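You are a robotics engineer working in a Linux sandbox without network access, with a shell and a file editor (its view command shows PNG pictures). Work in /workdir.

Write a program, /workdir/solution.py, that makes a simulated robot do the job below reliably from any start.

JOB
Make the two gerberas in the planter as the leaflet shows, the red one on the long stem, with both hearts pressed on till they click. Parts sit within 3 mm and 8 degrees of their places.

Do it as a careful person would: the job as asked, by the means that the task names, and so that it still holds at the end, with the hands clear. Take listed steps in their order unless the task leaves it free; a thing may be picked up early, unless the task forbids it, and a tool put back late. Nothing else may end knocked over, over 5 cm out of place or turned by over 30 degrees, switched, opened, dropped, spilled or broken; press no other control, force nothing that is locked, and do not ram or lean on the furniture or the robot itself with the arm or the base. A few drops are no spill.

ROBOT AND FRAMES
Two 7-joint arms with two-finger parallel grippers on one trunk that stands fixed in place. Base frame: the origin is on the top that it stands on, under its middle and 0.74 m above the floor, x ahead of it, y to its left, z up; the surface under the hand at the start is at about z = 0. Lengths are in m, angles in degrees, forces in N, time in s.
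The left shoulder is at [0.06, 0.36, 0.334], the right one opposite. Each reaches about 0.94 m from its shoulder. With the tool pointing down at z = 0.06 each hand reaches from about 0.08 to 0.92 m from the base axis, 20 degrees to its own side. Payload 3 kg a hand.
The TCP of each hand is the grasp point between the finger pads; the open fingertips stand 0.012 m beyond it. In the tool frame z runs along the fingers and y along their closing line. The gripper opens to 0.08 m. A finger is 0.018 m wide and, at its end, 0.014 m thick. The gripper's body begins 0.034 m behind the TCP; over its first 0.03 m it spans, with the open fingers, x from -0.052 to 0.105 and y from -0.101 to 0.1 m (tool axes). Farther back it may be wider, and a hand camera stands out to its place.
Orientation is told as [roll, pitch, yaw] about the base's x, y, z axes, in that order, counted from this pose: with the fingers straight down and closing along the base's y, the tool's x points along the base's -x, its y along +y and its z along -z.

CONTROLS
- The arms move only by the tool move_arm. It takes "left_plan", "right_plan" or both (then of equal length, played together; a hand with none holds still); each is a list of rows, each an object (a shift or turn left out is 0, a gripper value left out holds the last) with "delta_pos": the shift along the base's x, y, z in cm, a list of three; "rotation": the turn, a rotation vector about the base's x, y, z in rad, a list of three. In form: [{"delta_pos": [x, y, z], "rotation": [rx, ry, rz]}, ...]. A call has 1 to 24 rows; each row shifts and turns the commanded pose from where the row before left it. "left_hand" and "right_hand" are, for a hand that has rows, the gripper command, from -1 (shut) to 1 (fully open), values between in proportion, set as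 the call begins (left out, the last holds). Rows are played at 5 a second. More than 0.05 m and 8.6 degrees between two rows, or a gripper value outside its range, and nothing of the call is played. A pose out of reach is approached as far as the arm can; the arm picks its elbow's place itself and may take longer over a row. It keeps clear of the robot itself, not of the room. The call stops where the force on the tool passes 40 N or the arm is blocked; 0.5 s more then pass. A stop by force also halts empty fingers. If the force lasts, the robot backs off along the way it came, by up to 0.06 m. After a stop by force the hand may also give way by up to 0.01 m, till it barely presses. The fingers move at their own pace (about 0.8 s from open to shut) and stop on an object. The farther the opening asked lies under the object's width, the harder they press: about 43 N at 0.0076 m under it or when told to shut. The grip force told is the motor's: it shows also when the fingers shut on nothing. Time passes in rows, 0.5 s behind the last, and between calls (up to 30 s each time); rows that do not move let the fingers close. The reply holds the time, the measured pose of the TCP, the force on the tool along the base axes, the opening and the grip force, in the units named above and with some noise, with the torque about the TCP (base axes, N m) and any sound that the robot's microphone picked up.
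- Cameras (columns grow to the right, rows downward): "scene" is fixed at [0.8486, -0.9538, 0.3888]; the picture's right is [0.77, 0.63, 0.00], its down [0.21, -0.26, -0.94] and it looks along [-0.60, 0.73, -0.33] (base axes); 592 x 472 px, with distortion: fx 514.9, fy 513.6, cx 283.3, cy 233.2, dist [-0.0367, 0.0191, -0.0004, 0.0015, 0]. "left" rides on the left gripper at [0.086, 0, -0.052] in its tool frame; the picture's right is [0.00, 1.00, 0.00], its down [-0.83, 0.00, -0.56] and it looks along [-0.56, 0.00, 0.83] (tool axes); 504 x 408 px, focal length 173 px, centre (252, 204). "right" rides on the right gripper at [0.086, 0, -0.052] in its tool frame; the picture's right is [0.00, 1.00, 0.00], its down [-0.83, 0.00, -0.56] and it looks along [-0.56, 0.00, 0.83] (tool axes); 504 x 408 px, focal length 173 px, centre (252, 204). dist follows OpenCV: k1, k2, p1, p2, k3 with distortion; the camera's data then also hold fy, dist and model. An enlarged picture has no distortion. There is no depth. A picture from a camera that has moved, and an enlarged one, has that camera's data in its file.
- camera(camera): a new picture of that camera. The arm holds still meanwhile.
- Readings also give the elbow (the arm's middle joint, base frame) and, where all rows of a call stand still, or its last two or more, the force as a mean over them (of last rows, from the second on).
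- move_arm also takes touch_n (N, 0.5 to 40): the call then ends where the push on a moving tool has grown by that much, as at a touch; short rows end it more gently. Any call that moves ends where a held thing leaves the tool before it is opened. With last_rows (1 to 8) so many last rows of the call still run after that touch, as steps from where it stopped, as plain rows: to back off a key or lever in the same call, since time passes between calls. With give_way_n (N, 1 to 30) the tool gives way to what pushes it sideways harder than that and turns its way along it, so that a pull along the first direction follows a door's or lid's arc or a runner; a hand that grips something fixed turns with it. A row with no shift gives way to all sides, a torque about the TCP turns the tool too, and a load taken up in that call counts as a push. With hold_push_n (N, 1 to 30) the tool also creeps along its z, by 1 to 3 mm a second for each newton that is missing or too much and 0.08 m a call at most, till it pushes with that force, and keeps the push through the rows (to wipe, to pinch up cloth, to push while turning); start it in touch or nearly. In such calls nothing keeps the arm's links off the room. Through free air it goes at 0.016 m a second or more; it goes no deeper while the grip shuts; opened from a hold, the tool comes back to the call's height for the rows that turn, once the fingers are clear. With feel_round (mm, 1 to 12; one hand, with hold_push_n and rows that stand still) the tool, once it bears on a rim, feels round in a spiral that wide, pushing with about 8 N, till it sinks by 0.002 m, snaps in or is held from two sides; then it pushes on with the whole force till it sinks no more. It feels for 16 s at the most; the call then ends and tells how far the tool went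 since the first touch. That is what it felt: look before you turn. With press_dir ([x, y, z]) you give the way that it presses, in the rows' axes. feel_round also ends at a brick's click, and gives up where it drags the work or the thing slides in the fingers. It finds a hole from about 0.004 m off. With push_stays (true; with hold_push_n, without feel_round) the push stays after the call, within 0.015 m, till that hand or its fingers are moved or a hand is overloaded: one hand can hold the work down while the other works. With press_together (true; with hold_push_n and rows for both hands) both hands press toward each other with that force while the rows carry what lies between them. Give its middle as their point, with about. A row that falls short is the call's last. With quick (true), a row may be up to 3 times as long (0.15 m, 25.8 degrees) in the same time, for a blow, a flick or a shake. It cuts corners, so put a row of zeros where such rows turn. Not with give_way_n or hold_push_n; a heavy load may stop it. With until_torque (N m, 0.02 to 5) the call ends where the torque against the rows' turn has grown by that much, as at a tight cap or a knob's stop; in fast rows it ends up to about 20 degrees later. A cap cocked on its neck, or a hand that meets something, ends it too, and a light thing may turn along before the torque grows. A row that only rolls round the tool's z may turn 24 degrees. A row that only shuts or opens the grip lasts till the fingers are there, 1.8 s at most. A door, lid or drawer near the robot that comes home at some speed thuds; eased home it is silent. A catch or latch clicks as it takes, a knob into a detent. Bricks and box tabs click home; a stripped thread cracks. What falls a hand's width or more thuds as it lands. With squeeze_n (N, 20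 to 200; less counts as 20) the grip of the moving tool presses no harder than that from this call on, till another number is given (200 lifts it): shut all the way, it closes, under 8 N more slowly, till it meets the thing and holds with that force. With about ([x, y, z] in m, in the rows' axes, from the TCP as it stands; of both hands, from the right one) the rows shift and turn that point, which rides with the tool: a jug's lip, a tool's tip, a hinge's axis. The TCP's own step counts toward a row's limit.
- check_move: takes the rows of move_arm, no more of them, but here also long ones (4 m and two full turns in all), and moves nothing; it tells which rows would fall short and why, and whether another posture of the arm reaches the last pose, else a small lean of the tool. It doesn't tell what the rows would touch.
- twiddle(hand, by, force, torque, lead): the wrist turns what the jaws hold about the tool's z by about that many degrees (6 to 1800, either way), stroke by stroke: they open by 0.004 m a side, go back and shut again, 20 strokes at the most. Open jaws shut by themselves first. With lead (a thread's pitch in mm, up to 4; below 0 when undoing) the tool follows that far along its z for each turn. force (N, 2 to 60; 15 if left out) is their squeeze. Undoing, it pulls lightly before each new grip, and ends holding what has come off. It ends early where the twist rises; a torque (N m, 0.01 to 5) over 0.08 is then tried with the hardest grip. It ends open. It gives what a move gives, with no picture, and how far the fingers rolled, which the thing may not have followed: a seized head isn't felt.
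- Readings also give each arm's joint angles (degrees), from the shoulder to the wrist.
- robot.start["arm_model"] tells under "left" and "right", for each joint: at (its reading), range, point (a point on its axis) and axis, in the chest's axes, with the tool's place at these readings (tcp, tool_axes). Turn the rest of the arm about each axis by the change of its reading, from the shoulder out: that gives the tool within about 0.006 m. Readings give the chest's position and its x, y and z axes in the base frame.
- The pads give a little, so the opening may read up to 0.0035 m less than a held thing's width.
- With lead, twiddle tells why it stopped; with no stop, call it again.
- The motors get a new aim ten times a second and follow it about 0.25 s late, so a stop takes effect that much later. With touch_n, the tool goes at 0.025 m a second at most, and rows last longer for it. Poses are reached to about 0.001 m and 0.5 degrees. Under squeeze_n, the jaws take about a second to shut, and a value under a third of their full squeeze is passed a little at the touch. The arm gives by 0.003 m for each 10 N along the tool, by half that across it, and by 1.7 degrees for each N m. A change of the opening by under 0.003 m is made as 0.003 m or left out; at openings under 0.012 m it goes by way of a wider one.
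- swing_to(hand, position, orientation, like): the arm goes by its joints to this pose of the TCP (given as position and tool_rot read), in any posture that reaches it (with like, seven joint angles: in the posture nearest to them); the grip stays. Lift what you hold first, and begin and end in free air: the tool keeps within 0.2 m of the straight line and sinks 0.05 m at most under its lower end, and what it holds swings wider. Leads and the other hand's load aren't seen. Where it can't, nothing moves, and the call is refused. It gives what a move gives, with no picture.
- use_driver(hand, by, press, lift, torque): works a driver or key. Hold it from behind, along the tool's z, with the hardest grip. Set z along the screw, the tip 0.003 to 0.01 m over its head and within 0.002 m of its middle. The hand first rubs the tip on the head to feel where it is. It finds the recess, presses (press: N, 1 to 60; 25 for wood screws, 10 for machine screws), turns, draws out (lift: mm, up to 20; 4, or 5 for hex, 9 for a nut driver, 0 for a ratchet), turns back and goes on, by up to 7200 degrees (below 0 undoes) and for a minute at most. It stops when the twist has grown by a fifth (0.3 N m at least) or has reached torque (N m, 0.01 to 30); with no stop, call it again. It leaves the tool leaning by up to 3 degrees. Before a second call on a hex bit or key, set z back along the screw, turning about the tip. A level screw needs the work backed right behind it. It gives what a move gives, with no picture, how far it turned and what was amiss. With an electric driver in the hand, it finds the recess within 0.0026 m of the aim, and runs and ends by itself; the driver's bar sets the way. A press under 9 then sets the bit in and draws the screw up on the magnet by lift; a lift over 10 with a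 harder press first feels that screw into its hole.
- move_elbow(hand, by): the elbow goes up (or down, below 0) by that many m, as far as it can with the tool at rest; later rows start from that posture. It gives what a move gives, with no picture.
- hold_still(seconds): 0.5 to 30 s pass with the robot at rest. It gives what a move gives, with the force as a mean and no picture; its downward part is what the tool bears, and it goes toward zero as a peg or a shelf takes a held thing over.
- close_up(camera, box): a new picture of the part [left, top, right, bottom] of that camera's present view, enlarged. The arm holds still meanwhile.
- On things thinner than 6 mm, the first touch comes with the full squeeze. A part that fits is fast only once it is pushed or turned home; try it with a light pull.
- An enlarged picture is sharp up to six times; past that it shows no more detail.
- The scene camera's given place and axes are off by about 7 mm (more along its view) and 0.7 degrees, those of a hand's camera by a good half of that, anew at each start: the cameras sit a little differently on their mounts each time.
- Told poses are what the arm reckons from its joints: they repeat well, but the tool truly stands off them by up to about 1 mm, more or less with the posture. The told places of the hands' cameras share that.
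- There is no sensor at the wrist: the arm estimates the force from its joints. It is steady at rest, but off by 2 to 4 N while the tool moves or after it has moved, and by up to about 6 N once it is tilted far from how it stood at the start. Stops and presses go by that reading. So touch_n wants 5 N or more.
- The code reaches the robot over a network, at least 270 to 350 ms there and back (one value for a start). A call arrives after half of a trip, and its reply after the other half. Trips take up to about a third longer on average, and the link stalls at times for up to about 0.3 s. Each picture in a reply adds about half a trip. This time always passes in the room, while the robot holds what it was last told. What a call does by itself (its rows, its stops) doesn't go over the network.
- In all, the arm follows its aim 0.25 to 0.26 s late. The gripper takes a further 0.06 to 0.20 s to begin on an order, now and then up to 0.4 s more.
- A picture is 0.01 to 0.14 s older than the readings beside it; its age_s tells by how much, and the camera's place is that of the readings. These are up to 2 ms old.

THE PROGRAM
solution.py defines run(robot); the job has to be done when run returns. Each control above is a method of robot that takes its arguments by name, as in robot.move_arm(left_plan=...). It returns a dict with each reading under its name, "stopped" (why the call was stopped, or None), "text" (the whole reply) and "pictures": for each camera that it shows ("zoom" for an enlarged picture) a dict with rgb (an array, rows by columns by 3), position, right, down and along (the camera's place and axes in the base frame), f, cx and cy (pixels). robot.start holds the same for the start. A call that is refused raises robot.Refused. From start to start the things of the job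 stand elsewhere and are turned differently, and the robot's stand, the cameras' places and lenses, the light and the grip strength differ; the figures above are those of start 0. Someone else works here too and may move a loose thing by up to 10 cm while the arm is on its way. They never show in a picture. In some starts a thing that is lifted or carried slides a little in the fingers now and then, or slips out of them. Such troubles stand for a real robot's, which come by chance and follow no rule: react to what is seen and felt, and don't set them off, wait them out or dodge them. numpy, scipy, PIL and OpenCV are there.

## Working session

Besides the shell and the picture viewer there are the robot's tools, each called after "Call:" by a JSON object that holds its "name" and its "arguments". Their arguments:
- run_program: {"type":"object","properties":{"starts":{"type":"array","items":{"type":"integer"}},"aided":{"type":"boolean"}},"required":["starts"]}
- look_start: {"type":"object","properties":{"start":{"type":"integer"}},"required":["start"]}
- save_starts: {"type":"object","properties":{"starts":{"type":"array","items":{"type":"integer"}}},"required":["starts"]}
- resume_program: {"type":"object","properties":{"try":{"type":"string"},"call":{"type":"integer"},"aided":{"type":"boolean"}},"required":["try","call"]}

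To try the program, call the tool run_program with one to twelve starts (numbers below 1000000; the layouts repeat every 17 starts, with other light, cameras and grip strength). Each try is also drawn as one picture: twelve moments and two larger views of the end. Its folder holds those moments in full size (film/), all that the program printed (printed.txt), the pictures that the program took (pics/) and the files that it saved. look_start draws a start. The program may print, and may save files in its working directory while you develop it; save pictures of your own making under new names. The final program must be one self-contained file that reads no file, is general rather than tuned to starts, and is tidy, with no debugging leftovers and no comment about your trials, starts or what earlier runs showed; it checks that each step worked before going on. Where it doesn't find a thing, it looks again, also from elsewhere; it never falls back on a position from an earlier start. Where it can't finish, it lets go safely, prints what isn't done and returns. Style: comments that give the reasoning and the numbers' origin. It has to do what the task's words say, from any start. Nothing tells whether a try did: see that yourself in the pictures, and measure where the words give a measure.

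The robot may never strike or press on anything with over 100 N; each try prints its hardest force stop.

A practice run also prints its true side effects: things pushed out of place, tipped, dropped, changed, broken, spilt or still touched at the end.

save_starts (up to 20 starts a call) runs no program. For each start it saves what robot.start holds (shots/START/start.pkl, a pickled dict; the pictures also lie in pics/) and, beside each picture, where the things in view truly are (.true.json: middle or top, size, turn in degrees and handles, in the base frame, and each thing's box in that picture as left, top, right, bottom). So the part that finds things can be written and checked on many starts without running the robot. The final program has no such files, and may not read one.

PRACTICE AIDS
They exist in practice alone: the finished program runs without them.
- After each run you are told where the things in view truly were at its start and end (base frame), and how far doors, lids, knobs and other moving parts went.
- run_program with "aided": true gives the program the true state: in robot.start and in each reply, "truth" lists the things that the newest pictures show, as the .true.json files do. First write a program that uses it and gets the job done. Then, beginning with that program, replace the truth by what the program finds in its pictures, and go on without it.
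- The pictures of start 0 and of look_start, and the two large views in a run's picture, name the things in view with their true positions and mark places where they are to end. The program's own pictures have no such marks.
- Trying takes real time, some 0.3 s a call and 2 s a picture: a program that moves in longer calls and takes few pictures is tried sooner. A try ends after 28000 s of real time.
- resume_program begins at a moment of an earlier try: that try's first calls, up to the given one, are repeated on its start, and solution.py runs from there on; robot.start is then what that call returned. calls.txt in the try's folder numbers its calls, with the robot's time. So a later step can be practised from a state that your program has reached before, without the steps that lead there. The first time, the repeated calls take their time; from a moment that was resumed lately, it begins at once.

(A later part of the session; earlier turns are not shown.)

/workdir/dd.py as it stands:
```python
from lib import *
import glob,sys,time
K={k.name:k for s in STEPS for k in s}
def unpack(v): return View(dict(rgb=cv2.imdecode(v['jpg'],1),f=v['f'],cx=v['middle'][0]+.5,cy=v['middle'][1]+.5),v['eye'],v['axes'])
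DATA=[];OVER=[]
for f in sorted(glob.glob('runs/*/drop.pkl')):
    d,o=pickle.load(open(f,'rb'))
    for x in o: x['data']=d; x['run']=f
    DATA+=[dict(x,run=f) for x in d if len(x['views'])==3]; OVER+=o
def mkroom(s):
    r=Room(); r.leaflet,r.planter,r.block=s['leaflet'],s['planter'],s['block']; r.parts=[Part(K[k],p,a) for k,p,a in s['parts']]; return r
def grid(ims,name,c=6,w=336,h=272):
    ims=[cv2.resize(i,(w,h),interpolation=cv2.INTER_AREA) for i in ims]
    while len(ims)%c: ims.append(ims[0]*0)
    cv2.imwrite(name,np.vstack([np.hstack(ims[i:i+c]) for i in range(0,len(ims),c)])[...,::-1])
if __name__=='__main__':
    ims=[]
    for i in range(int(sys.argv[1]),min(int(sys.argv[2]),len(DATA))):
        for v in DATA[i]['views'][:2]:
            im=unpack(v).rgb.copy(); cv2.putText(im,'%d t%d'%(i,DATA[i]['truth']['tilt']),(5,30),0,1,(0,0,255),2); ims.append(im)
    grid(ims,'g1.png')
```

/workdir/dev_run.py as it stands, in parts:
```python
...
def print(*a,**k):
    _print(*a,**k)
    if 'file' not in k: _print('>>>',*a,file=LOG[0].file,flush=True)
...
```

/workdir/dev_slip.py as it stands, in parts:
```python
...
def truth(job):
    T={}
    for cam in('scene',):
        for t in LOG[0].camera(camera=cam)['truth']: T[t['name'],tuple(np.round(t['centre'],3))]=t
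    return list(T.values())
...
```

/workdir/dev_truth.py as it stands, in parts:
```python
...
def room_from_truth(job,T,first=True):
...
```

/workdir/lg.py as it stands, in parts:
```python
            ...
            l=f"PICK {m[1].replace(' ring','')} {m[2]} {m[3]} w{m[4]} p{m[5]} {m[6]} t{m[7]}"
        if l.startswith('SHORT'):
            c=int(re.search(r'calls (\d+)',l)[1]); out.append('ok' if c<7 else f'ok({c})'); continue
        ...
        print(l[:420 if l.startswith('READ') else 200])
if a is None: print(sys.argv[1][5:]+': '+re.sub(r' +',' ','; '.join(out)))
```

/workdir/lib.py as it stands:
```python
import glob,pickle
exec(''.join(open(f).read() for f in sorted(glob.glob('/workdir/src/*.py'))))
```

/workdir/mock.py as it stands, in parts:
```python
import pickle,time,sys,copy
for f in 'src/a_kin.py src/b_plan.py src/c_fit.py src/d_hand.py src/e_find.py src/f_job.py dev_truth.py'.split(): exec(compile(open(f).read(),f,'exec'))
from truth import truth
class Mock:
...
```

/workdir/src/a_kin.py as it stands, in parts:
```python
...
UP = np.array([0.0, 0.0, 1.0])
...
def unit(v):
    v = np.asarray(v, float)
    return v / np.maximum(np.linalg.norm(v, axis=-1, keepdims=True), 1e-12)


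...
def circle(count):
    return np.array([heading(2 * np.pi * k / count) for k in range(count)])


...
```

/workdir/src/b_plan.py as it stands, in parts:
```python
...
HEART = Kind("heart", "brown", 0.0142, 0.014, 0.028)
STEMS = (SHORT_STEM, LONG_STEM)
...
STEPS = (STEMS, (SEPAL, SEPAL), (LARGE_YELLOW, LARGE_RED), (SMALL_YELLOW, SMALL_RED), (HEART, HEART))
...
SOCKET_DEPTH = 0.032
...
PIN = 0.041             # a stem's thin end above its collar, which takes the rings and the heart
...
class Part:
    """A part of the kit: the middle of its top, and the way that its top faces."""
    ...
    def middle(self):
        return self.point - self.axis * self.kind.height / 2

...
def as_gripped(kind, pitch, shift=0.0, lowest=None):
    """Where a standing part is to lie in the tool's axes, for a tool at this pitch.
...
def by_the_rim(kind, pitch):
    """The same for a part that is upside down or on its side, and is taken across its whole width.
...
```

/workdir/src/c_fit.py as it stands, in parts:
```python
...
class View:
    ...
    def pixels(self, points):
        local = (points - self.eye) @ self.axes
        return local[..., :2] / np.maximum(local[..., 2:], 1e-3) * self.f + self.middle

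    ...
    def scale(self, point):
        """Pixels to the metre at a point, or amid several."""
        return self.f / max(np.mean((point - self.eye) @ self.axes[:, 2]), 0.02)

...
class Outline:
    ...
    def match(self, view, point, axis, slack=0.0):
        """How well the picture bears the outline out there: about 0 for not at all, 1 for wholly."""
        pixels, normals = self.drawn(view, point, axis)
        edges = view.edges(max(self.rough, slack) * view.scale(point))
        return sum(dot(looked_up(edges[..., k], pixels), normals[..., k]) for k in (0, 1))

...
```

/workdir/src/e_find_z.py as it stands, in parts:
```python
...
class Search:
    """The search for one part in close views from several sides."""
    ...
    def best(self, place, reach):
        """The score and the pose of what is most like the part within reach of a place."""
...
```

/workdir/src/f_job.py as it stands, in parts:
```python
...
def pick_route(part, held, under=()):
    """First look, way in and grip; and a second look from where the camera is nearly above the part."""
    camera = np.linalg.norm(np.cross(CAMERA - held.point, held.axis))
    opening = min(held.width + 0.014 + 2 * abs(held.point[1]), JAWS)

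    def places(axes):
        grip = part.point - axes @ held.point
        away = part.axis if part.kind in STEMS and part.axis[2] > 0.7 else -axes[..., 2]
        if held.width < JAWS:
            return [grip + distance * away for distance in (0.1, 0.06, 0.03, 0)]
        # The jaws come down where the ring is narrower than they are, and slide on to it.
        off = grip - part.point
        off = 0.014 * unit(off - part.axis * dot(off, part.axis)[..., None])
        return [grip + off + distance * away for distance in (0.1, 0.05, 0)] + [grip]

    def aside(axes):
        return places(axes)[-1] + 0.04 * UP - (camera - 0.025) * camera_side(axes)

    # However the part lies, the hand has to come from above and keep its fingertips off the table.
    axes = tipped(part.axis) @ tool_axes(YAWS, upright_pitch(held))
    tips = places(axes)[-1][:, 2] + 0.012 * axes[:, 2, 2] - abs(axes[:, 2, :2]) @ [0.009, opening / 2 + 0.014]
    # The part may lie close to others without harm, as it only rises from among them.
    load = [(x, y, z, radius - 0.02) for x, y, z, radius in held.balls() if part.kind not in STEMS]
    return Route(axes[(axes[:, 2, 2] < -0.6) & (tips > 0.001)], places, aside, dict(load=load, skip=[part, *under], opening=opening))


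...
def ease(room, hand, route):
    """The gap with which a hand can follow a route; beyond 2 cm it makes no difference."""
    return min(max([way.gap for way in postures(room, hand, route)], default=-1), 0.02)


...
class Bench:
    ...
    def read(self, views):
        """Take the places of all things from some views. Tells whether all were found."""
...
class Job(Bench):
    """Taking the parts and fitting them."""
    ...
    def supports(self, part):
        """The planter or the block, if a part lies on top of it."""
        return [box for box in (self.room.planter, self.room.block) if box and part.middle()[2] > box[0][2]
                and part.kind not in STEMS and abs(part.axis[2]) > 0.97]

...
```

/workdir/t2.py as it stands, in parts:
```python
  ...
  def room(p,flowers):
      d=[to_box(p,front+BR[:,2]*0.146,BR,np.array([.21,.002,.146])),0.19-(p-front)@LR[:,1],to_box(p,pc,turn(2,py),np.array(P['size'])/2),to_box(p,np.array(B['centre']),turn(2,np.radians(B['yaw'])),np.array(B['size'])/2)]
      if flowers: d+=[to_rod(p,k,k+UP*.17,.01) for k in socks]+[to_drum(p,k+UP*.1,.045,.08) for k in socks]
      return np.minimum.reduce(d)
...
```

```bash
cd /workdir; for r in runs/032_*; do python3 lg.py $r; done
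```

```text
032_start37: 58 short stem; ok; 98 long stem; ok; 134 sepal; 155 no free way for the right arm; 158 INJECT sepal ring [ 0.063 -0.196 0.463] from socket 0.142; thud; 160 the sepal ring SLIPPED; 166 the sepal ring is not on its seat; 184 odd green sepal ring [0.007, -0.17, 0.006] tilt 180 ; 205 SEARCH sepal ring [ 0.005 -0.17 0.006] score 1.74 [ 0.007 -0.17 0.006] tilt 180 pics 80; 205 PICK sepal [ 0.007 -0.17 0. ] l w0.010 p-2.89 F t180; 242 sepal; 262 INJECT sepal ring [0.21 0.051 0.116] from socket 0.163; thud; 264 the sepal ring SLIPPED; 293 SEARCH sepal ring [0.221 0.041 0.006] score 1.67 [0.22 0.041 0.006] tilt 0 pics 102; 293 sepal; ok; 330 sepal; ok; 370 large yellow; 393 INJECT large yellow ring [ 0.2 -0.2 0.258] from socket 0.020; 395 the large yellow ring SLIPPED; 400 the large yellow ring is not on its seat; 434 SEARCH large yellow ring [ 0.134 -0.094 0.006] score 1.98 [ 0.135 -0.095 0.006] tilt 0 pics 142; 434 large yellow; ok; 467 large red; 483 INJECT large red ring [0.288 0.032 0.295] from socket 0.151; thud; 485 the large red ring SLIPPED; 490 the large red ring is not on its seat; 509 odd large red [0.266, 0.06, 0.006] tilt 180 ; 521 SEARCH large red ring [0.267 0.061 0.006] score 1.89 [0.265 0.06 0.006] tilt 180 pics 171; 521 PICK large red [0.265 0.06 0. ] l w0.010 p3.14 F t180; 536 the fingers missed the large red ring; 556 odd large red [0.294, 0.044, 0.006] tilt 180 ; 565 SEARCH large red ring [0.293 0.044 0.006] score 1.82 [0.294 0.044 0.006] tilt 180 pics 189; 565 PICK large red [0.294 0.044 0. ] l w0.010 p3.14 F t180; 601 large red; ok; 629 small yellow; 649 INJECT small yellow ring [0.063 0.095 0.115] from socket 0.270; 651 the small yellow ring SLIPPED; 683 SEARCH small yellow ring [0.062 0.093 0.006] score 2.15 [0.061 0.093 0.006]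 tilt 0 pics 218; 683 small yellow; ok; 713 small red; 731 INJECT small red ring [ 0.375 -0.155 0.255] from socket 0.143; thud; 733 the small red ring SLIPPED; 739 the small red ring is not on its seat; 758 odd small red [0.345, -0.197, 0.006] tilt 180 ; 768 SEARCH small red ring [ 0.345 -0.197 0.006] score 1.95 [ 0.346 -0.197 0.006] tilt 180 pics 249; 768 PICK small red [ 0.346 -0.197 0. ] r w0.010 p3.14 F t180; 806 small red; ok; 835 heart; 859 INJECT heart [ 0.199 -0.16 0.196] from socket 0.061; thud; 861 the heart SLIPPED; 866 the heart is not on its seat; 887 odd brown heart [0.199, -0.16, 0.059] tilt 5 ; 924 SEARCH heart [ 0.393 -0.054 0.01 ] score 1.04 [ 0.383 -0.05 0.025] tilt 118 pics 308; 932 SEARCH heart [ 0.383 -0.05 0.025] score 1.08 [ 0.379 -0.046 0.025] tilt 115 pics 311; 940 SEARCH heart [ 0.421 -0.086 0.033] score 0.83 [ 0.424 -0.134 0.041] tilt 128 pics 314; 952 SEARCH heart [ 0.202 -0.219 0. ] score 0.53 [ 0.161 -0.269 0.019] tilt 120 pics 317; 960 SEARCH heart [ 0.203 -0.22 0.121] score 0.60 [ 0.223 -0.201 0.128] tilt 169 pics 320; 972 SEARCH heart [ 0.195 -0.24 0.052] score 1.02 [ 0.19 -0.272 0.027] tilt 118 pics 323; 985 SEARCH heart [ 0.19 -0.272 0.027] score 0.95 [ 0.19 -0.276 0.024] tilt 124 pics 326; 996 SEARCH heart [ 0.22 -0.164 0.052] score 1.04 [ 0.2 -0.16 0.058] tilt 0 pics 329; 1005 SEARCH heart [ 0.2 -0.16 0.058] score 1.08 [ 0.2 -0.16 0.058] tilt 0 pics 332; 1012 SEARCH heart [ 0.261 -0.262 0.022] score 0.90 [ 0.24 -0.249 0.01 ] tilt 100 pics 335; 1026 SEARCH heart [ 0.128 -0.218 0.022] score 0.70 [ 0.095 -0.268 0.017] tilt 123 pics 338; 1033 SEARCH heart [ 0.286 -0.186 0.022] score 0.82 [ 0.285 -0.134 0.014] tilt 132 pics 341; 1046 SEARCH heart [ 0.154 -0.142 0.022] score 0.94 [ 0.198 -0.16 0.059] tilt 0 pics 344; 1056 SEARCH heart [ 0.198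 -0.16 0.059] score 1.08 [ 0.2 -0.16 0.058] tilt 0 pics 347; 1064 SEARCH heart [ 0.239 -0.11 0.156] score 0.64 [ 0.255 -0.086 0.162] tilt 169 pics 350; 1072 SEARCH heart [ 0.245 -0.088 0.052] score 0.88 [ 0.261 -0.064 0.013] tilt 98 pics 353; 1079 SEARCH heart [ 0.312 -0.11 0.022] score 1.06 [ 0.281 -0.118 0.03 ] tilt 108 pics 356; 1087 SEARCH heart [ 0.281 -0.118 0.03 ] score 0.94 [ 0.268 -0.136 0.017] tilt 103 pics 359; 1097 SEARCH heart [ 0.179 -0.066 0.022] score 0.41 [ 0.205 -0.049 0.025] tilt 102 pics 362; 1107 SEARCH heart [ 0.275 -0.06 0.01 ] score 0.86 [ 0.245 -0.051 0.011] tilt 81 pics 365; 1115 SEARCH heart [ 0.352 -0.019 0.01 ] score 0.95 [ 0.395 -0.067 0.016] tilt 76 pics 368; 1123 SEARCH heart [ 0.395 -0.067 0.016] score 0.94 [ 0.384 -0.052 0.021] tilt 69 pics 371; 1123 the heart was not found; 1180 SEARCH heart [ 0.379 -0.046 0.033] score 1.04 [ 0.415 -0.069 0.018] tilt 95 pics 415; 1190 SEARCH heart [ 0.415 -0.069 0.018] score 0.73 [ 0.423 -0.084 0.018] tilt 93 pics 418; 1201 SEARCH heart [ 0.275 -0.059 0.01 ] score 0.99 [ 0.26 -0.061 0.011] tilt 101 pics 421; 1211 SEARCH heart [ 0.26 -0.061 0.011] score 0.84 [ 0.261 -0.064 0.015] tilt 93 pics 424; 1220 SEARCH heart [ 0.452 -0.166 0. ] score 0.68 [ 0.443 -0.15 0.013] tilt 94 pics 427; 1231 SEARCH heart [ 0.435 -0.094 0.01 ] score 0.96 [ 0.415 -0.082 0.021] tilt 120 pics 430; 1241 SEARCH heart [ 0.415 -0.082 0.021] score 0.76 [ 0.423 -0.09 0.013] tilt 103 pics 433; 1248 SEARCH heart [ 0.312 -0.11 0.022] score 1.06 [ 0.287 -0.092 0.018] tilt 118 pics 436; 1256 SEARCH heart [ 0.287 -0.092 0.018] score 0.64 [ 0.304 -0.094 0.024] tilt 128 pics 439; 1264 SEARCH heart [ 0.286 -0.186 0.022] score 0.77 [ 0.283 -0.138 0.014] tilt 130 pics 442; 1272 SEARCH heart [ 0.261 -0.262 0.022] score 0.67 [ 0.261 -0.231 0.01 ]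 tilt 128 pics 445; 1280 SEARCH heart [ 0.239 -0.11 0.156] score 0.60 [ 0.197 -0.09 0.169] tilt 118 pics 448; 1288 SEARCH heart [ 0.245 -0.088 0.052] score 0.77 [ 0.249 -0.052 0.009] tilt 90 pics 451; 1297 SEARCH heart [ 0.22 -0.164 0.052] score 1.06 [ 0.2 -0.16 0.057] tilt 0 pics 454; 1306 SEARCH heart [ 0.2 -0.16 0.057] score 1.10 [ 0.2 -0.16 0.058] tilt 0 pics 457; 1315 SEARCH heart [ 0.203 -0.22 0.121] score 0.74 [ 0.209 -0.212 0.142] tilt 64 pics 460; 1325 SEARCH heart [ 0.195 -0.24 0.052] score 1.03 [ 0.19 -0.271 0.027] tilt 118 pics 463; 1339 SEARCH heart [ 0.19 -0.271 0.027] score 0.41 [ 0.178 -0.28 0.017] tilt 110 pics 466; 1350 SEARCH heart [ 0.179 -0.066 0.022] score 0.66 [ 0.219 -0.073 0.069] tilt 84 pics 469; 1366 SEARCH heart [ 0.154 -0.142 0.022] score 0.92 [ 0.198 -0.159 0.059] tilt 0 pics 472; 1376 SEARCH heart [ 0.198 -0.159 0.059] score 0.99 [ 0.2 -0.16 0.058] tilt 0 pics 475; 1389 SEARCH heart [ 0.128 -0.218 0.022] score 0.71 [ 0.095 -0.268 0.019] tilt 115 pics 478; 1389 the heart was not found; 1446 SEARCH heart [ 0.397 -0.06 0.029] score 1.01 [ 0.424 -0.074 0.015] tilt 96 pics 522; 1459 SEARCH heart [ 0.424 -0.074 0.015] score 0.85 [ 0.422 -0.086 0.02 ] tilt 66 pics 525; 1467 SEARCH heart [ 0.27 -0.057 0.01 ] score 0.95 [ 0.272 -0.064 0.011] tilt 100 pics 528; 1475 SEARCH heart [ 0.272 -0.064 0.011] score 0.97 [ 0.262 -0.061 0.013] tilt 95 pics 531; 1489 SEARCH heart [ 0.173 -0.172 0. ] score 1.10 [ 0.199 -0.161 0.058] tilt 0 pics 534; 1498 SEARCH heart [ 0.199 -0.161 0.058] score 1.05 [ 0.2 -0.16 0.058] tilt 0 pics 537; 1511 SEARCH heart [ 0.154 -0.142 0.022] score 0.91 [ 0.198 -0.158 0.06 ] tilt 0 pics 540; 1519 SEARCH heart [ 0.198 -0.158 0.06 ] score 1.21 [ 0.2 -0.16 0.059] tilt 0 pics 543; 1519 PICK heart [ 0.2 -0.16 0.066] r w-0.002 p0.85 F t0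; 1534 the heart has moved; 1591 SEARCH heart [ 0.201 -0.156 0.059] score 1.09 [ 0.2 -0.16 0.058] tilt 0 pics 589; 1599 SEARCH heart [ 0.2 -0.16 0.058] score 1.04 [ 0.2 -0.16 0.058] tilt 0 pics 592; 1606 SEARCH heart [ 0.399 -0.058 0.01 ] score 1.03 [ 0.389 -0.057 0.024] tilt 72 pics 595; 1614 SEARCH heart [ 0.389 -0.057 0.024] score 0.93 [ 0.402 -0.069 0.022] tilt 70 pics 598; 1623 SEARCH heart [ 0.269 -0.059 0.01 ] score 0.78 [ 0.328 -0.022 0.011] tilt 89 pics 601; 1636 SEARCH heart [ 0.149 -0.093 0. ] score 0.51 [ 0.149 -0.133 0.011] tilt 93 pics 604; 1646 SEARCH heart [ 0.179 -0.066 0.022] score 0.67 [ 0.219 -0.073 0.069] tilt 84 pics 607; 1661 SEARCH heart [ 0.154 -0.142 0.022] score 0.87 [ 0.199 -0.16 0.059] tilt 0 pics 610; 1669 SEARCH heart [ 0.239 -0.11 0.156] score 0.64 [ 0.256 -0.087 0.162] tilt 173 pics 613; 1677 SEARCH heart [ 0.245 -0.088 0.052] score 0.80 [ 0.249 -0.057 0.01 ] tilt 101 pics 616; 1686 SEARCH heart [ 0.22 -0.164 0.052] score 1.08 [ 0.2 -0.16 0.058] tilt 0 pics 619; 1695 SEARCH heart [ 0.2 -0.16 0.058] score 1.07 [ 0.2 -0.16 0.058] tilt 0 pics 622; 1707 SEARCH heart [ 0.128 -0.218 0.022] score 0.73 [ 0.093 -0.268 0.017] tilt 120 pics 625; 1714 SEARCH heart [ 0.203 -0.22 0.121] score 0.69 [ 0.195 -0.191 0.127] tilt 174 pics 628; 1724 SEARCH heart [ 0.195 -0.24 0.052] score 1.00 [ 0.186 -0.272 0.024] tilt 118 pics 631; 1739 SEARCH heart [ 0.186 -0.272 0.024] score 0.66 [ 0.198 -0.275 0.03 ] tilt 121 pics 634; 1747 SEARCH heart [ 0.312 -0.11 0.022] score 0.52 [ 0.302 -0.127 0.017] tilt 99 pics 637; 1755 SEARCH heart [ 0.286 -0.186 0.022] score 0.83 [ 0.276 -0.157 0.013] tilt 131 pics 640; 1764 SEARCH heart [ 0.261 -0.262 0.022] score 0.82 [ 0.238 -0.261 0.023] tilt 111 pics 643; 1772 SEARCH heart [ 0.428 -0.086 0.01 ] score 1.25 [ 0.419 -0.083 0.022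] tilt 113 pics 646; 1780 SEARCH heart [ 0.419 -0.083 0.022] score 0.87 [ 0.436 -0.106 0.018] tilt 76 pics 649; 1780 the heart was not found; 1836 SEARCH heart [ 0.405 -0.068 0.029] score 1.00 [ 0.438 -0.083 0.01 ] tilt 97 pics 693; 1848 SEARCH heart [ 0.438 -0.083 0.01 ] score 0.92 [ 0.431 -0.102 0.013] tilt 71 pics 696; 1857 SEARCH heart [ 0.361 -0.029 0.033] score 1.19 [ 0.354 -0.024 0.022] tilt 111 pics 699; 1867 SEARCH heart [ 0.354 -0.024 0.022] score 1.04 [ 0.36 -0.029 0.021] tilt 97 pics 702; 1876 SEARCH heart [ 0.481 -0.099 0. ] score 0.76 [ 0.436 -0.077 0.021] tilt 86 pics 705; 1884 SEARCH heart [ 0.312 -0.11 0.022] score 0.84 [ 0.269 -0.063 0.011] tilt 114 pics 708; 1892 SEARCH heart [ 0.272 -0.06 0.01 ] score 0.83 [ 0.329 -0.021 0.01 ] tilt 89 pics 711; 1901 SEARCH heart [ 0.286 -0.186 0.022] score 0.96 [ 0.264 -0.157 0.022] tilt 121 pics 714; 1909 SEARCH heart [ 0.264 -0.157 0.022] score 1.08 [ 0.261 -0.17 0.017] tilt 114 pics 717; 1917 SEARCH heart [ 0.245 -0.088 0.052] score 0.75 [ 0.245 -0.054 0.019] tilt 70 pics 720; 1925 SEARCH heart [ 0.239 -0.11 0.156] score 0.60 [ 0.242 -0.105 0.17 ] tilt 48 pics 723; 1934 SEARCH heart [ 0.22 -0.164 0.052] score 1.03 [ 0.2 -0.16 0.058] tilt 0 pics 726; 1943 SEARCH heart [ 0.2 -0.16 0.058] score 1.07 [ 0.2 -0.159 0.059] tilt 0 pics 729; 1950 SEARCH heart [ 0.261 -0.262 0.022] score 0.89 [ 0.252 -0.213 0.01 ] tilt 99 pics 732; 1958 SEARCH heart [ 0.203 -0.22 0.121] score 0.69 [ 0.205 -0.216 0.143] tilt 78 pics 735; 1968 SEARCH heart [ 0.179 -0.066 0.022] score 0.88 [ 0.219 -0.081 0.063] tilt 100 pics 738; 1980 SEARCH heart [ 0.195 -0.24 0.052] score 1.01 [ 0.19 -0.272 0.027] tilt 118 pics 741; 1994 SEARCH heart [ 0.19 -0.272 0.027] score 0.89 [ 0.202 -0.28 0.024] tilt 121 pics 744; 2006 SEARCH heart [ 0.154 -0.142 0.022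] score 0.92 [ 0.198 -0.158 0.06 ] tilt 0 pics 747; 2015 SEARCH heart [ 0.198 -0.158 0.06 ] score 1.09 [ 0.2 -0.16 0.058] tilt 0 pics 750; 2027 SEARCH heart [ 0.128 -0.218 0.022] score 0.69 [ 0.094 -0.267 0.019] tilt 119 pics 753; 2027 the heart was not found; 2084 SEARCH heart [ 0.379 -0.042 0.01 ] score 0.93 [ 0.36 -0.032 0.021] tilt 122 pics 797; 2091 SEARCH heart [ 0.36 -0.032 0.021] score 1.11 [ 0.355 -0.026 0.024] tilt 125 pics 800; 2099 SEARCH heart [ 0.268 -0.06 0.01 ] score 0.87 [ 0.237 -0.062 0.062] tilt 86 pics 803; 2109 SEARCH heart [ 0.174 -0.173 0. ] score 0.91 [ 0.2 -0.16 0.056] tilt 21 pics 806; 2124 SEARCH heart [ 0.2 -0.16 0.056] score 1.17 [ 0.2 -0.16 0.06] tilt 0 pics 809; 2124 heart; 2138 INJECT heart [ 0.449 -0.013 0.115] from socket 0.232; thud; 2140 the heart SLIPPED; 2196 SEARCH heart [ 0.443 -0.017 0.007] score 2.21 [ 0.445 -0.016 0.007] tilt 0 pics 856; 2207 SEARCH heart [ 0.2 -0.16 0.06] score 1.02 [ 0.2 -0.159 0.058] tilt 0 pics 859; 2216 SEARCH heart [ 0.2 -0.159 0.058] score 0.99 [ 0.2 -0.161 0.058] tilt 0 pics 862; 2224 SEARCH heart [ 0.425 -0.088 0.033] score 0.66 [ 0.436 -0.08 0.011] tilt 63 pics 865; 2231 SEARCH heart [ 0.373 -0.04 0.033] score 0.66 [ 0.394 -0.049 0.031] tilt 55 pics 868; 2239 SEARCH heart [ 0.415 -0.055 0. ] score 1.02 [ 0.367 -0.034 0.028] tilt 111 pics 871; 2247 SEARCH heart [ 0.367 -0.034 0.028] score 1.06 [ 0.353 -0.027 0.021] tilt 124 pics 874; 2255 SEARCH heart [ 0.312 -0.11 0.022] score 0.96 [ 0.28 -0.141 0.016] tilt 121 pics 877; 2265 SEARCH heart [ 0.28 -0.141 0.016] score 0.79 [ 0.27 -0.143 0.019] tilt 124 pics 880; 2274 SEARCH heart [ 0.275 -0.058 0.01 ] score 0.83 [ 0.313 -0.028 0.02 ] tilt 123 pics 883; 2282 SEARCH heart [ 0.245 -0.088 0.052] score 0.76 [ 0.248 -0.052 0.009] tilt 90 pics 886; 2291 SEARCH heart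 [ 0.286 -0.186 0.022] score 0.71 [ 0.281 -0.151 0.017] tilt 132 pics 889; 2299 SEARCH heart [ 0.239 -0.11 0.156] score 0.60 [ 0.243 -0.105 0.17 ] tilt 49 pics 892; 2308 SEARCH heart [ 0.22 -0.164 0.052] score 1.11 [ 0.201 -0.16 0.058] tilt 0 pics 895; 2317 SEARCH heart [ 0.201 -0.16 0.058] score 1.10 [ 0.2 -0.16 0.059] tilt 0 pics 898; 2327 SEARCH heart [ 0.179 -0.066 0.022] score 0.83 [ 0.22 -0.079 0.063] tilt 99 pics 901; 2337 SEARCH heart [ 0.261 -0.262 0.022] score 0.54 [ 0.272 -0.213 0.021] tilt 53 pics 904; 2345 SEARCH heart [ 0.203 -0.22 0.121] score 0.67 [ 0.205 -0.216 0.143] tilt 78 pics 907; 2357 SEARCH heart [ 0.154 -0.142 0.022] score 0.93 [ 0.198 -0.158 0.06 ] tilt 0 pics 910; 2366 SEARCH heart [ 0.198 -0.158 0.06 ] score 1.02 [ 0.2 -0.16 0.058] tilt 0 pics 913; 2377 SEARCH heart [ 0.195 -0.24 0.052] score 1.00 [ 0.189 -0.271 0.027] tilt 118 pics 916; 2390 SEARCH heart [ 0.189 -0.271 0.027] score 0.99 [ 0.192 -0.277 0.024] tilt 123 pics 919; 2404 SEARCH heart [ 0.128 -0.218 0.022] score 0.70 [ 0.093 -0.267 0.018] tilt 120 pics 922; 2404 the heart was not found; 2461 SEARCH heart [ 0.373 -0.039 0.033] score 1.19 [ 0.393 -0.073 0.03 ] tilt 100 pics 966; 2469 SEARCH heart [ 0.393 -0.073 0.03 ] score 0.99 [ 0.393 -0.074 0.033] tilt 91 pics 969; 2479 SEARCH heart [ 0.271 -0.057 0.01 ] score 0.67 [ 0.304 -0.009 0.014] tilt 85 pics 972; 2494 SEARCH heart [ 0.173 -0.173 0. ] score 0.81 [ 0.156 -0.223 0.01 ] tilt 108 pics 975; 2507 SEARCH heart [ 0.154 -0.142 0.022] score 0.91 [ 0.198 -0.158 0.06 ] tilt 0 pics 978; 2515 SEARCH heart [ 0.198 -0.158 0.06 ] score 1.19 [ 0.2 -0.16 0.058] tilt 0 pics 981; 2515 heart; ok; snap; 2548 PICK heart [ 0.2 -0.16 0.065] r w-0.002 p0.85 F t0; 2564 the heart has moved; 2621 SEARCH heart [ 0.202 -0.156 0.058] score 1.10 [ 0.2 -0.16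 0.058] tilt 0 pics 1034; 2631 SEARCH heart [ 0.2 -0.16 0.058] score 1.04 [ 0.2 -0.161 0.058] tilt 0 pics 1037; 2638 SEARCH heart [ 0.4 -0.061 0.01 ] score 1.00 [ 0.395 -0.065 0.019] tilt 74 pics 1040; 2645 SEARCH heart [ 0.395 -0.065 0.019] score 1.00 [ 0.399 -0.07 0.016] tilt 76 pics 1043; 2653 SEARCH heart [ 0.271 -0.061 0.01 ] score 0.65 [ 0.317 -0.011 0.008] tilt 108 pics 1046; 2664 SEARCH heart [ 0.149 -0.093 0. ] score 0.63 [ 0.193 -0.092 0.02 ] tilt 97 pics 1049; 2674 SEARCH heart [ 0.179 -0.066 0.022] score 0.66 [ 0.219 -0.073 0.068] tilt 84 pics 1052; 2689 SEARCH heart [ 0.154 -0.142 0.022] score 0.93 [ 0.198 -0.159 0.059] tilt 0 pics 1055; 2699 SEARCH heart [ 0.198 -0.159 0.059] score 1.03 [ 0.2 -0.16 0.057] tilt 0 pics 1058; 2707 SEARCH heart [ 0.239 -0.11 0.156] score 0.56 [ 0.244 -0.106 0.169] tilt 54 pics 1061; 2715 SEARCH heart [ 0.245 -0.088 0.052] score 0.92 [ 0.261 -0.064 0.013] tilt 99 pics 1064; 2723 SEARCH heart [ 0.261 -0.064 0.013] score 1.16 [ 0.258 -0.062 0.027] tilt 112 pics 1067; 2723 the heart lies where no hand can take it; 2723 the heart lies where no hand can take it; 2723 the heart lies where no hand can take it; 2723 the heart lies where no hand can take it; 2723 the heart lies where no hand can take it; 2723 the heart lies where no hand can take it; 2723 the heart lies where no hand can take it; 2723 the heart lies where no hand can take it; 2723 the heart lies where no hand can take it; 2723 the heart lies where no hand can take it; 2723 the heart lies where no hand can take it; 2723 the heart could not be fitted; 2726 Not done: the red flower lacks its heart
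032_start39: 61 short stem; ok; 101 long stem; 121 INJECT long stem [ 0.237 -0.219 0.24 ] from socket 0.007; thud; 123 the long stem SLIPPED; 128 the long stem is not on its seat; 147 odd long green stem [0.218, -0.118, 0.036] tilt 112 ; 184 SEARCH large yellow ring [ 0.61 -0.255 0.006] score 2.06 [ 0.609 -0.254 0.006] tilt 0 pics 97; 194 SEARCH large red ring [ 0.227 -0.016 0.006] score 1.98 [ 0.225 -0.017 0.006] tilt 0 pics 100; 202 SEARCH small red ring [ 0.489 -0.401 0.006] score 2.02 [ 0.488 -0.401 0.006] tilt 0 pics 103; 212 SEARCH heart [0.085 0.018 0.007] score 2.24 [0.084 0.016 0.007] tilt 0 pics 106; 225 SEARCH long stem [ 0.214 -0.114 0.01 ] score 1.51 [ 0.218 -0.117 0.036] tilt 112 pics 109; 225 PICK long stem [ 0.199 -0.042 0.005] l w0.010 p-1.57 F t112; 259 long stem; ok; 297 sepal; 316 INJECT sepal ring [ 0.367 -0.377 0.115] from socket 0.138; thud; 318 the sepal ring SLIPPED; 347 SEARCH sepal ring [ 0.367 -0.378 0.006] score 1.80 [ 0.367 -0.377 0.006] tilt 0 pics 147; 347 sepal; 364 INJECT sepal ring [ 0.368 -0.38 0.115] from socket 0.140; thud; 366 the sepal ring SLIPPED; 397 SEARCH sepal ring [ 0.369 -0.378 0.006] score 1.76 [ 0.368 -0.377 0.006] tilt 0 pics 169; 397 sepal; ok; 438 PICK sepal [ 0.06 -0.23 0.011] l w0.012 p-0.35 F t0; 461 sepal; ok; 491 large yellow; ok; 524 large red; 541 INJECT large red ring [ 0.246 -0.139 0.232] from socket 0.075; 543 the large red ring SLIPPED; 548 the large red ring is not on its seat; 567 odd large red [0.197, -0.077, 0.006] tilt 180 ; 578 SEARCH large red ring [ 0.197 -0.076 0.006] score 2.05 [ 0.196 -0.077 0.006] tilt 180 pics 219; 578 PICK large red [ 0.196 -0.077 0. ] l w0.010 p3.14 F t180; 614 large red; ok; 652 PICK small yellow [0.291 0.221 0.011] r w0.017 p-0.35 F t0; 675 small yellow; 696 INJECT small yellow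 ring [ 0.281 -0.156 0.232] from socket 0.072; thud; 698 the small yellow ring SLIPPED; 725 SEARCH small yellow ring [ 0.297 -0.131 0.006] score 1.93 [ 0.297 -0.13 0.006] tilt 0 pics 252; 725 PICK small yellow [ 0.297 -0.13 0.011] l w0.014 p0.00 F t0; 743 small yellow; ok; 776 small red; 794 INJECT small red ring [ 0.513 -0.403 0.115] from socket 0.284; thud; 796 the small red ring SLIPPED; 822 SEARCH small red ring [ 0.509 -0.399 0.006] score 1.99 [ 0.509 -0.398 0.006] tilt 0 pics 285; 822 small red; ok; 851 heart; 876 two views of the stem's tip disagree; ok; snap; 902 PICK heart [0.084 0.016 0.014] l w-0.002 p0.50 F t0; 927 heart; 947 INJECT heart [ 0.231 -0.274 0.232] from socket 0.056; 949 the heart SLIPPED; 954 the heart is not on its seat; 974 odd brown heart [0.231, -0.244, 0.057] tilt 180 ; 1006 no free way for the left arm; 1019 SEARCH heart [ 0.091 -0.287 0.01 ] score 1.30 [ 0.126 -0.312 0.01 ] tilt 111 pics 363; 1032 SEARCH heart [ 0.126 -0.312 0.01 ] score 0.71 [ 0.116 -0.297 0.01 ] tilt 112 pics 366; 1042 SEARCH heart [ 0.236 -0.212 0. ] score 0.84 [ 0.231 -0.245 0.057] tilt 180 pics 369; 1049 SEARCH heart [ 0.237 -0.213 0.157] score 0.65 [ 0.262 -0.198 0.164] tilt 172 pics 372; 1057 SEARCH heart [ 0.237 -0.191 0.052] score 1.45 [ 0.231 -0.244 0.058] tilt 180 pics 375; 1065 SEARCH heart [ 0.231 -0.244 0.058] score 1.67 [ 0.23 -0.245 0.057] tilt 180 pics 378; 1065 the heart lies where no hand can take it; 1065 the heart lies where no hand can take it; 1065 the heart lies where no hand can take it; 1065 the heart lies where no hand can take it; 1065 the heart lies where no hand can take it; 1065 the heart lies where no hand can take it; 1065 the heart lies where no hand can take it; 1065 the heart lies where no hand can take it; 1065 the heart lies where no hand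 can take it; 1065 the heart lies where no hand can take it; 1065 the heart lies where no hand can take it; 1065 the heart could not be fitted; 1067 Not done: the red flower lacks its heart
032_start40: 62 PICK heart [0.119 0.223 0.014] r w0.003 p0.25 F t0; 72 the right hand did not get there: out of reach; 106 SEARCH heart [0.12 0.228 0.007] score 2.26 [0.12 0.228 0.007] tilt 0 pics 52; 106 PICK heart [0.12 0.228 0.014] r w0.004 p0.00 F t0; 113 the right hand has no room there; 113 PICK heart [0.12 0.228 0.014] r w-0.001 p-0.35 F t0; 138 short stem; ok; 173 long stem; ok; 212 sepal; 230 INJECT sepal ring [0.249 0.002 0.172] from socket 0.089; thud; 232 the sepal ring SLIPPED; 237 the sepal ring is not on its seat; 257 odd green sepal ring [0.266, 0.012, 0.006] tilt 180 ; 266 SEARCH sepal ring [0.266 0.01 0.006] score 1.72 [0.266 0.012 0.006] tilt 180 pics 105; 266 PICK sepal [0.266 0.012 0. ] l w0.010 p-2.89 F t180; 301 sepal; 315 INJECT sepal ring [0.431 0.078 0.116] from socket 0.196; 317 the sepal ring SLIPPED; 346 SEARCH sepal ring [0.418 0.075 0.006] score 1.70 [0.417 0.077 0.006] tilt 0 pics 128; 346 sepal; ok; 379 sepal; ok; 411 large yellow; 429 INJECT large yellow ring [0.223 0.106 0.257] from socket 0.021; 431 the large yellow ring SLIPPED; 436 the large yellow ring is not on its seat; 498 SEARCH large yellow ring [0.223 0.207 0.006] score 1.92 [0.22 0.207 0.006] tilt 0 pics 198; 506 SEARCH small yellow ring [0.272 0.21 0.006] score 1.75 [0.273 0.214 0.006] tilt 0 pics 201; 506 large yellow; ok; 533 large red; ok; 568 small yellow; 586 INJECT small yellow ring [0.272 0.214 0.117] from socket 0.130; thud; 588 the small yellow ring SLIPPED; 593 the small yellow ring is not on its seat; 622 SEARCH small yellow ring [0.273 0.207 0.006] score 2.18 [0.272 0.209 0.006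] tilt 0 pics 241; 622 small yellow; ok; 649 small red; 663 INJECT small red ring [ 0.286 -0.004 0.194] from socket 0.106; thud; 665 the small red ring SLIPPED; 694 SEARCH small red ring [ 0.283 -0.002 0.006] score 2.18 [0.282 0. 0.006] tilt 0 pics 271; 704 SEARCH heart [ 0.1 -0.782 0.007] score 1.23 [ 0.14 -0.794 0.01 ] tilt 97 pics 274; 713 SEARCH heart [ 0.14 -0.794 0.01 ] score 0.94 [ 0.12 -0.786 0.022] tilt 107 pics 277; 724 SEARCH heart [0.246 0.322 0.01 ] score 2.11 [0.242 0.325 0.007] tilt 0 pics 280; 724 PICK small red [0.282 0. 0.011] r w0.017 p-0.35 F t0; 739 the small red ring SLIPPED; 768 SEARCH small red ring [ 0.335 -0.097 0.006] score 2.08 [ 0.333 -0.096 0.006] tilt 0 pics 302; 780 SEARCH heart [ 0.098 -0.784 0.007] score 1.26 [ 0.14 -0.793 0.01 ] tilt 99 pics 305; 789 SEARCH heart [ 0.14 -0.793 0.01 ] score 0.92 [ 0.119 -0.787 0.02 ] tilt 106 pics 308; 800 SEARCH heart [0.245 0.321 0.01 ] score 2.12 [0.243 0.325 0.007] tilt 0 pics 311; 800 small red; ok; 828 heart; 854 INJECT heart [0.289 0.118 0.194] from socket 0.061; thud; 856 the heart SLIPPED; 861 the heart is not on its seat; 881 odd brown heart [0.318, 0.148, 0.007] tilt 180 ; 891 SEARCH heart [0.318 0.145 0.007] score 2.31 [0.318 0.148 0.007] tilt 180 pics 345; 891 PICK heart [0.318 0.148 0. ] r w0.010 p-2.89 F t180; 923 heart; 938 INJECT heart [ 0.272 -0.079 0.247] from socket 0.172; thud; 940 the heart SLIPPED; 969 SEARCH heart [ 0.351 -0.052 0.007] score 2.17 [ 0.35 -0.05 0.007] tilt 0 pics 367; 976 SEARCH heart [0.385 0.046 0.007] score 2.15 [0.381 0.048 0.007] tilt 0 pics 370; 976 heart; ok; snap; 1007 heart; ok; snap; 1046 Both gerberas are made.
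```

```bash
cd /workdir; cat q1.py | head -30; python3 - <<'E'
import re
s=open('lg.py').read()
s=s.replace("        if l.startswith('SHORT'):","""        if l.startswith('>>> SEARCH'):
            m=re.match(r'>>> SEARCH (.*?) \\[.*?\\] score (\\S+) (\\[.*\\]) tilt (\\d+)',l); out.append(f"S{m[2]}"+(f" {m[3]} t{m[4]}" if m[4]!='0' and float(m[2])>1.1 else '')); continue
        if l.startswith('SHORT'):""")
s=s.replace("if a is None: print(","out=[o for i,o in enumerate(out) if not i or o!=out[i-1]]\nif a is None: print(").replace("'; '.join(out)))","'; '.join(out))[:2500])")
open('lg.py','w').write(s)
E
cat > w6.py <<'E'
from mock import *
def setup(n,hearts=1):
    j=Job(Mock(n)); room_from_truth(j,truth(n)); j.room.parts=[]
    for f in (0,1):
        tip=j.sockets[f]+(STEMS[f].height-SOCKET_DEPTH)*UP; z=tip-PIN*UP
        P=[Part(STEMS[f],tip)]+[Part(STEPS[k][f],z+.011*k*UP) for k in(1,2,3)]+([Part(HEART,z+.047*UP)] if f<hearts else [])
        j.flowers[f].extend(P); j.room.parts+=P
    return j
if __name__=='__main__':
  for n in map(int,sys.argv[1:]):
    j=setup(n); room=j.room; m=room.planter[0]; u=unit(j.sockets[1]-j.sockets[0]); v=np.cross(UP,u); print('layout',n)
    for flip in (0,1):
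      for y in (-.02,0,.02):
        row=''
        for x in (-.085,-.035,-.015,0,.015,.035,.085):
            c=m+x*u+y*v+.006*UP; ax=UP*(-1 if flip else 1); p=Part(HEART,c+.007*ax,ax); best=(-1,0)
            for pitch in (0,.25,.5,.68,.85,1.05,1.25,-.2,-.35,-.5,-.65,-.8,-.95):
                held=by_the_rim(HEART,pitch-np.pi*np.sign(pitch or 1)) if flip else as_gripped(HEART,pitch)
                for h in j.hands:
                    r=pick_route(p,held,j.supports(p))
                    if len(r.axes): best=max(best,(ease(room,h,r),pitch))
            row+=' %4.0f@%5.2f'%(best[0]*1000,best[1]) if best[0]>0 else '      -    '
        print(flip,'%5.2f'%y,row,flush=True)
E
sed -i 's/src\/e_find.py src\/f_job.py/src\/e_find.py src\/e_find_z.py src\/f_job.py/' mock.py
sed -i 's/(axes\[:, 2, 2\] < -0.6) & (tips/(axes[:, 2, 2] < -0.3) \& (tips/' src/f_job.py
time (python3 w6.py 5 > o1.txt & python3 w6.py 3 > o2.txt; wait); cat o1.txt o2.txt
```

```text
from mock import *
import sys
for s in (map(int,sys.argv[1:]) if len(sys.argv)>1 else range(17)):
    t0=time.time(); m=Mock(s); job=Job(m); T=truth(s); room_from_truth(job,T); out=[]
    for p in job.loose():
        f=int(p.kind.colour=='red' or p.kind is LONG_STEM)
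        g=job.choose(job.room,p,f); g2=job.choose(job.in_bloom(),p) if p.kind not in STEMS else g
        if min(g.worth,g2.worth)<0.012 or not g.direct: out.append('%s now %.3f %s p%.2f s%.3f %s later %.3f p%.2f'%(p.kind.name,g.worth,g.hand.name,g.pitch,g.shift,'direct' if g.direct else 'FETCH',g2.worth,g2.pitch))
    print(s,'%.0fs'%(time.time()-t0),*out,sep='\n    ')
layout 5
0 -0.02    20@ 1.25   19@ 1.25   20@ 1.25   20@ 1.25   16@ 1.25    7@-0.95   11@-0.95
0  0.00    20@ 1.25      -        7@ 1.25   10@ 1.25    4@ 1.25      -        7@-0.95
0  0.02     9@ 1.25      -          -          -          -          -       11@-0.95
1 -0.02    20@ 1.25   16@ 1.25   18@ 1.25   19@ 1.25   13@ 1.25      -          -    
1  0.00    20@ 1.25      -        5@ 1.25    8@ 1.25      -          -          -    
1  0.02     6@ 1.25      -          -          -          -          -        2@-0.80
layout 3
0 -0.02    20@ 1.25   20@ 1.25   20@ 1.25   20@ 1.25   15@ 1.25    8@-0.95   12@-0.95
0  0.00       -          -        7@ 1.25   10@ 1.25    5@ 1.25      -        7@-0.95
0  0.02       -       11@ 1.05   13@ 1.05   18@ 1.25   15@ 1.25    4@-0.95   12@-0.95
1 -0.02    20@ 1.25   17@ 1.25   19@ 1.25   19@ 1.25   13@ 1.25      -          -    
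1  0.00       -          -        5@ 1.25    7@ 1.25    2@ 1.25      -          -    
1  0.02       -       10@ 1.05   13@ 1.05   18@ 1.25   11@ 1.25      -          -    
real	2m27.358s
user	4m23.708s
sys	0m3.804s
```

```bash
cd /workdir; cat > w7.py <<'E'
from dd import *
def load(f):
    d=pickle.load(open(f,'rb')); return d,K[d['kind']],mkroom(d['state']),[unpack(v) for v in d['views']]
if __name__=='__main__':
  ims=[]
  for f in sys.argv[1:]:
    r,n=f.split(':'); d,kind,room,V=load(glob.glob(f'runs/{r}*/search{n}.pkl')[0]); S=Search(V,kind,room); s,p=S.best(d['aim'],d['reach']); print(f,round(s,2),p.middle().round(3),p.axis.round(2))
    for v,c in zip(V,S.colours):
        im=v.rgb.copy(); cv2.circle(im,tuple(v.pixels(p.middle()).astype(int).tolist()),int(kind.radius*v.scale(p.point)),(0,0,255),2); ims+=[im,np.uint8(np.dstack([c]*3)*255)]
  grid(ims,'g1.png',6,280,226)
E
python3 w7.py 032_start37:1005 032_start37:1772 032_start37:2723 032_start39:1019 032_start40:704
```

```text
032_start37:1005 1.08 [ 0.2   -0.16   0.058] [0. 0. 1.]
032_start37:1772 1.25 [ 0.419 -0.083  0.022] [ 0.61  0.68 -0.4 ]
032_start37:2723 1.16 [ 0.258 -0.062  0.027] [ 0.29  0.88 -0.37]
032_start39:1019 1.3 [ 0.126 -0.312  0.01 ] [ 0.77  0.53 -0.36]
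032_start40:704 1.23 [ 0.14  -0.794  0.01 ] [ 0.01  0.99 -0.12]
```

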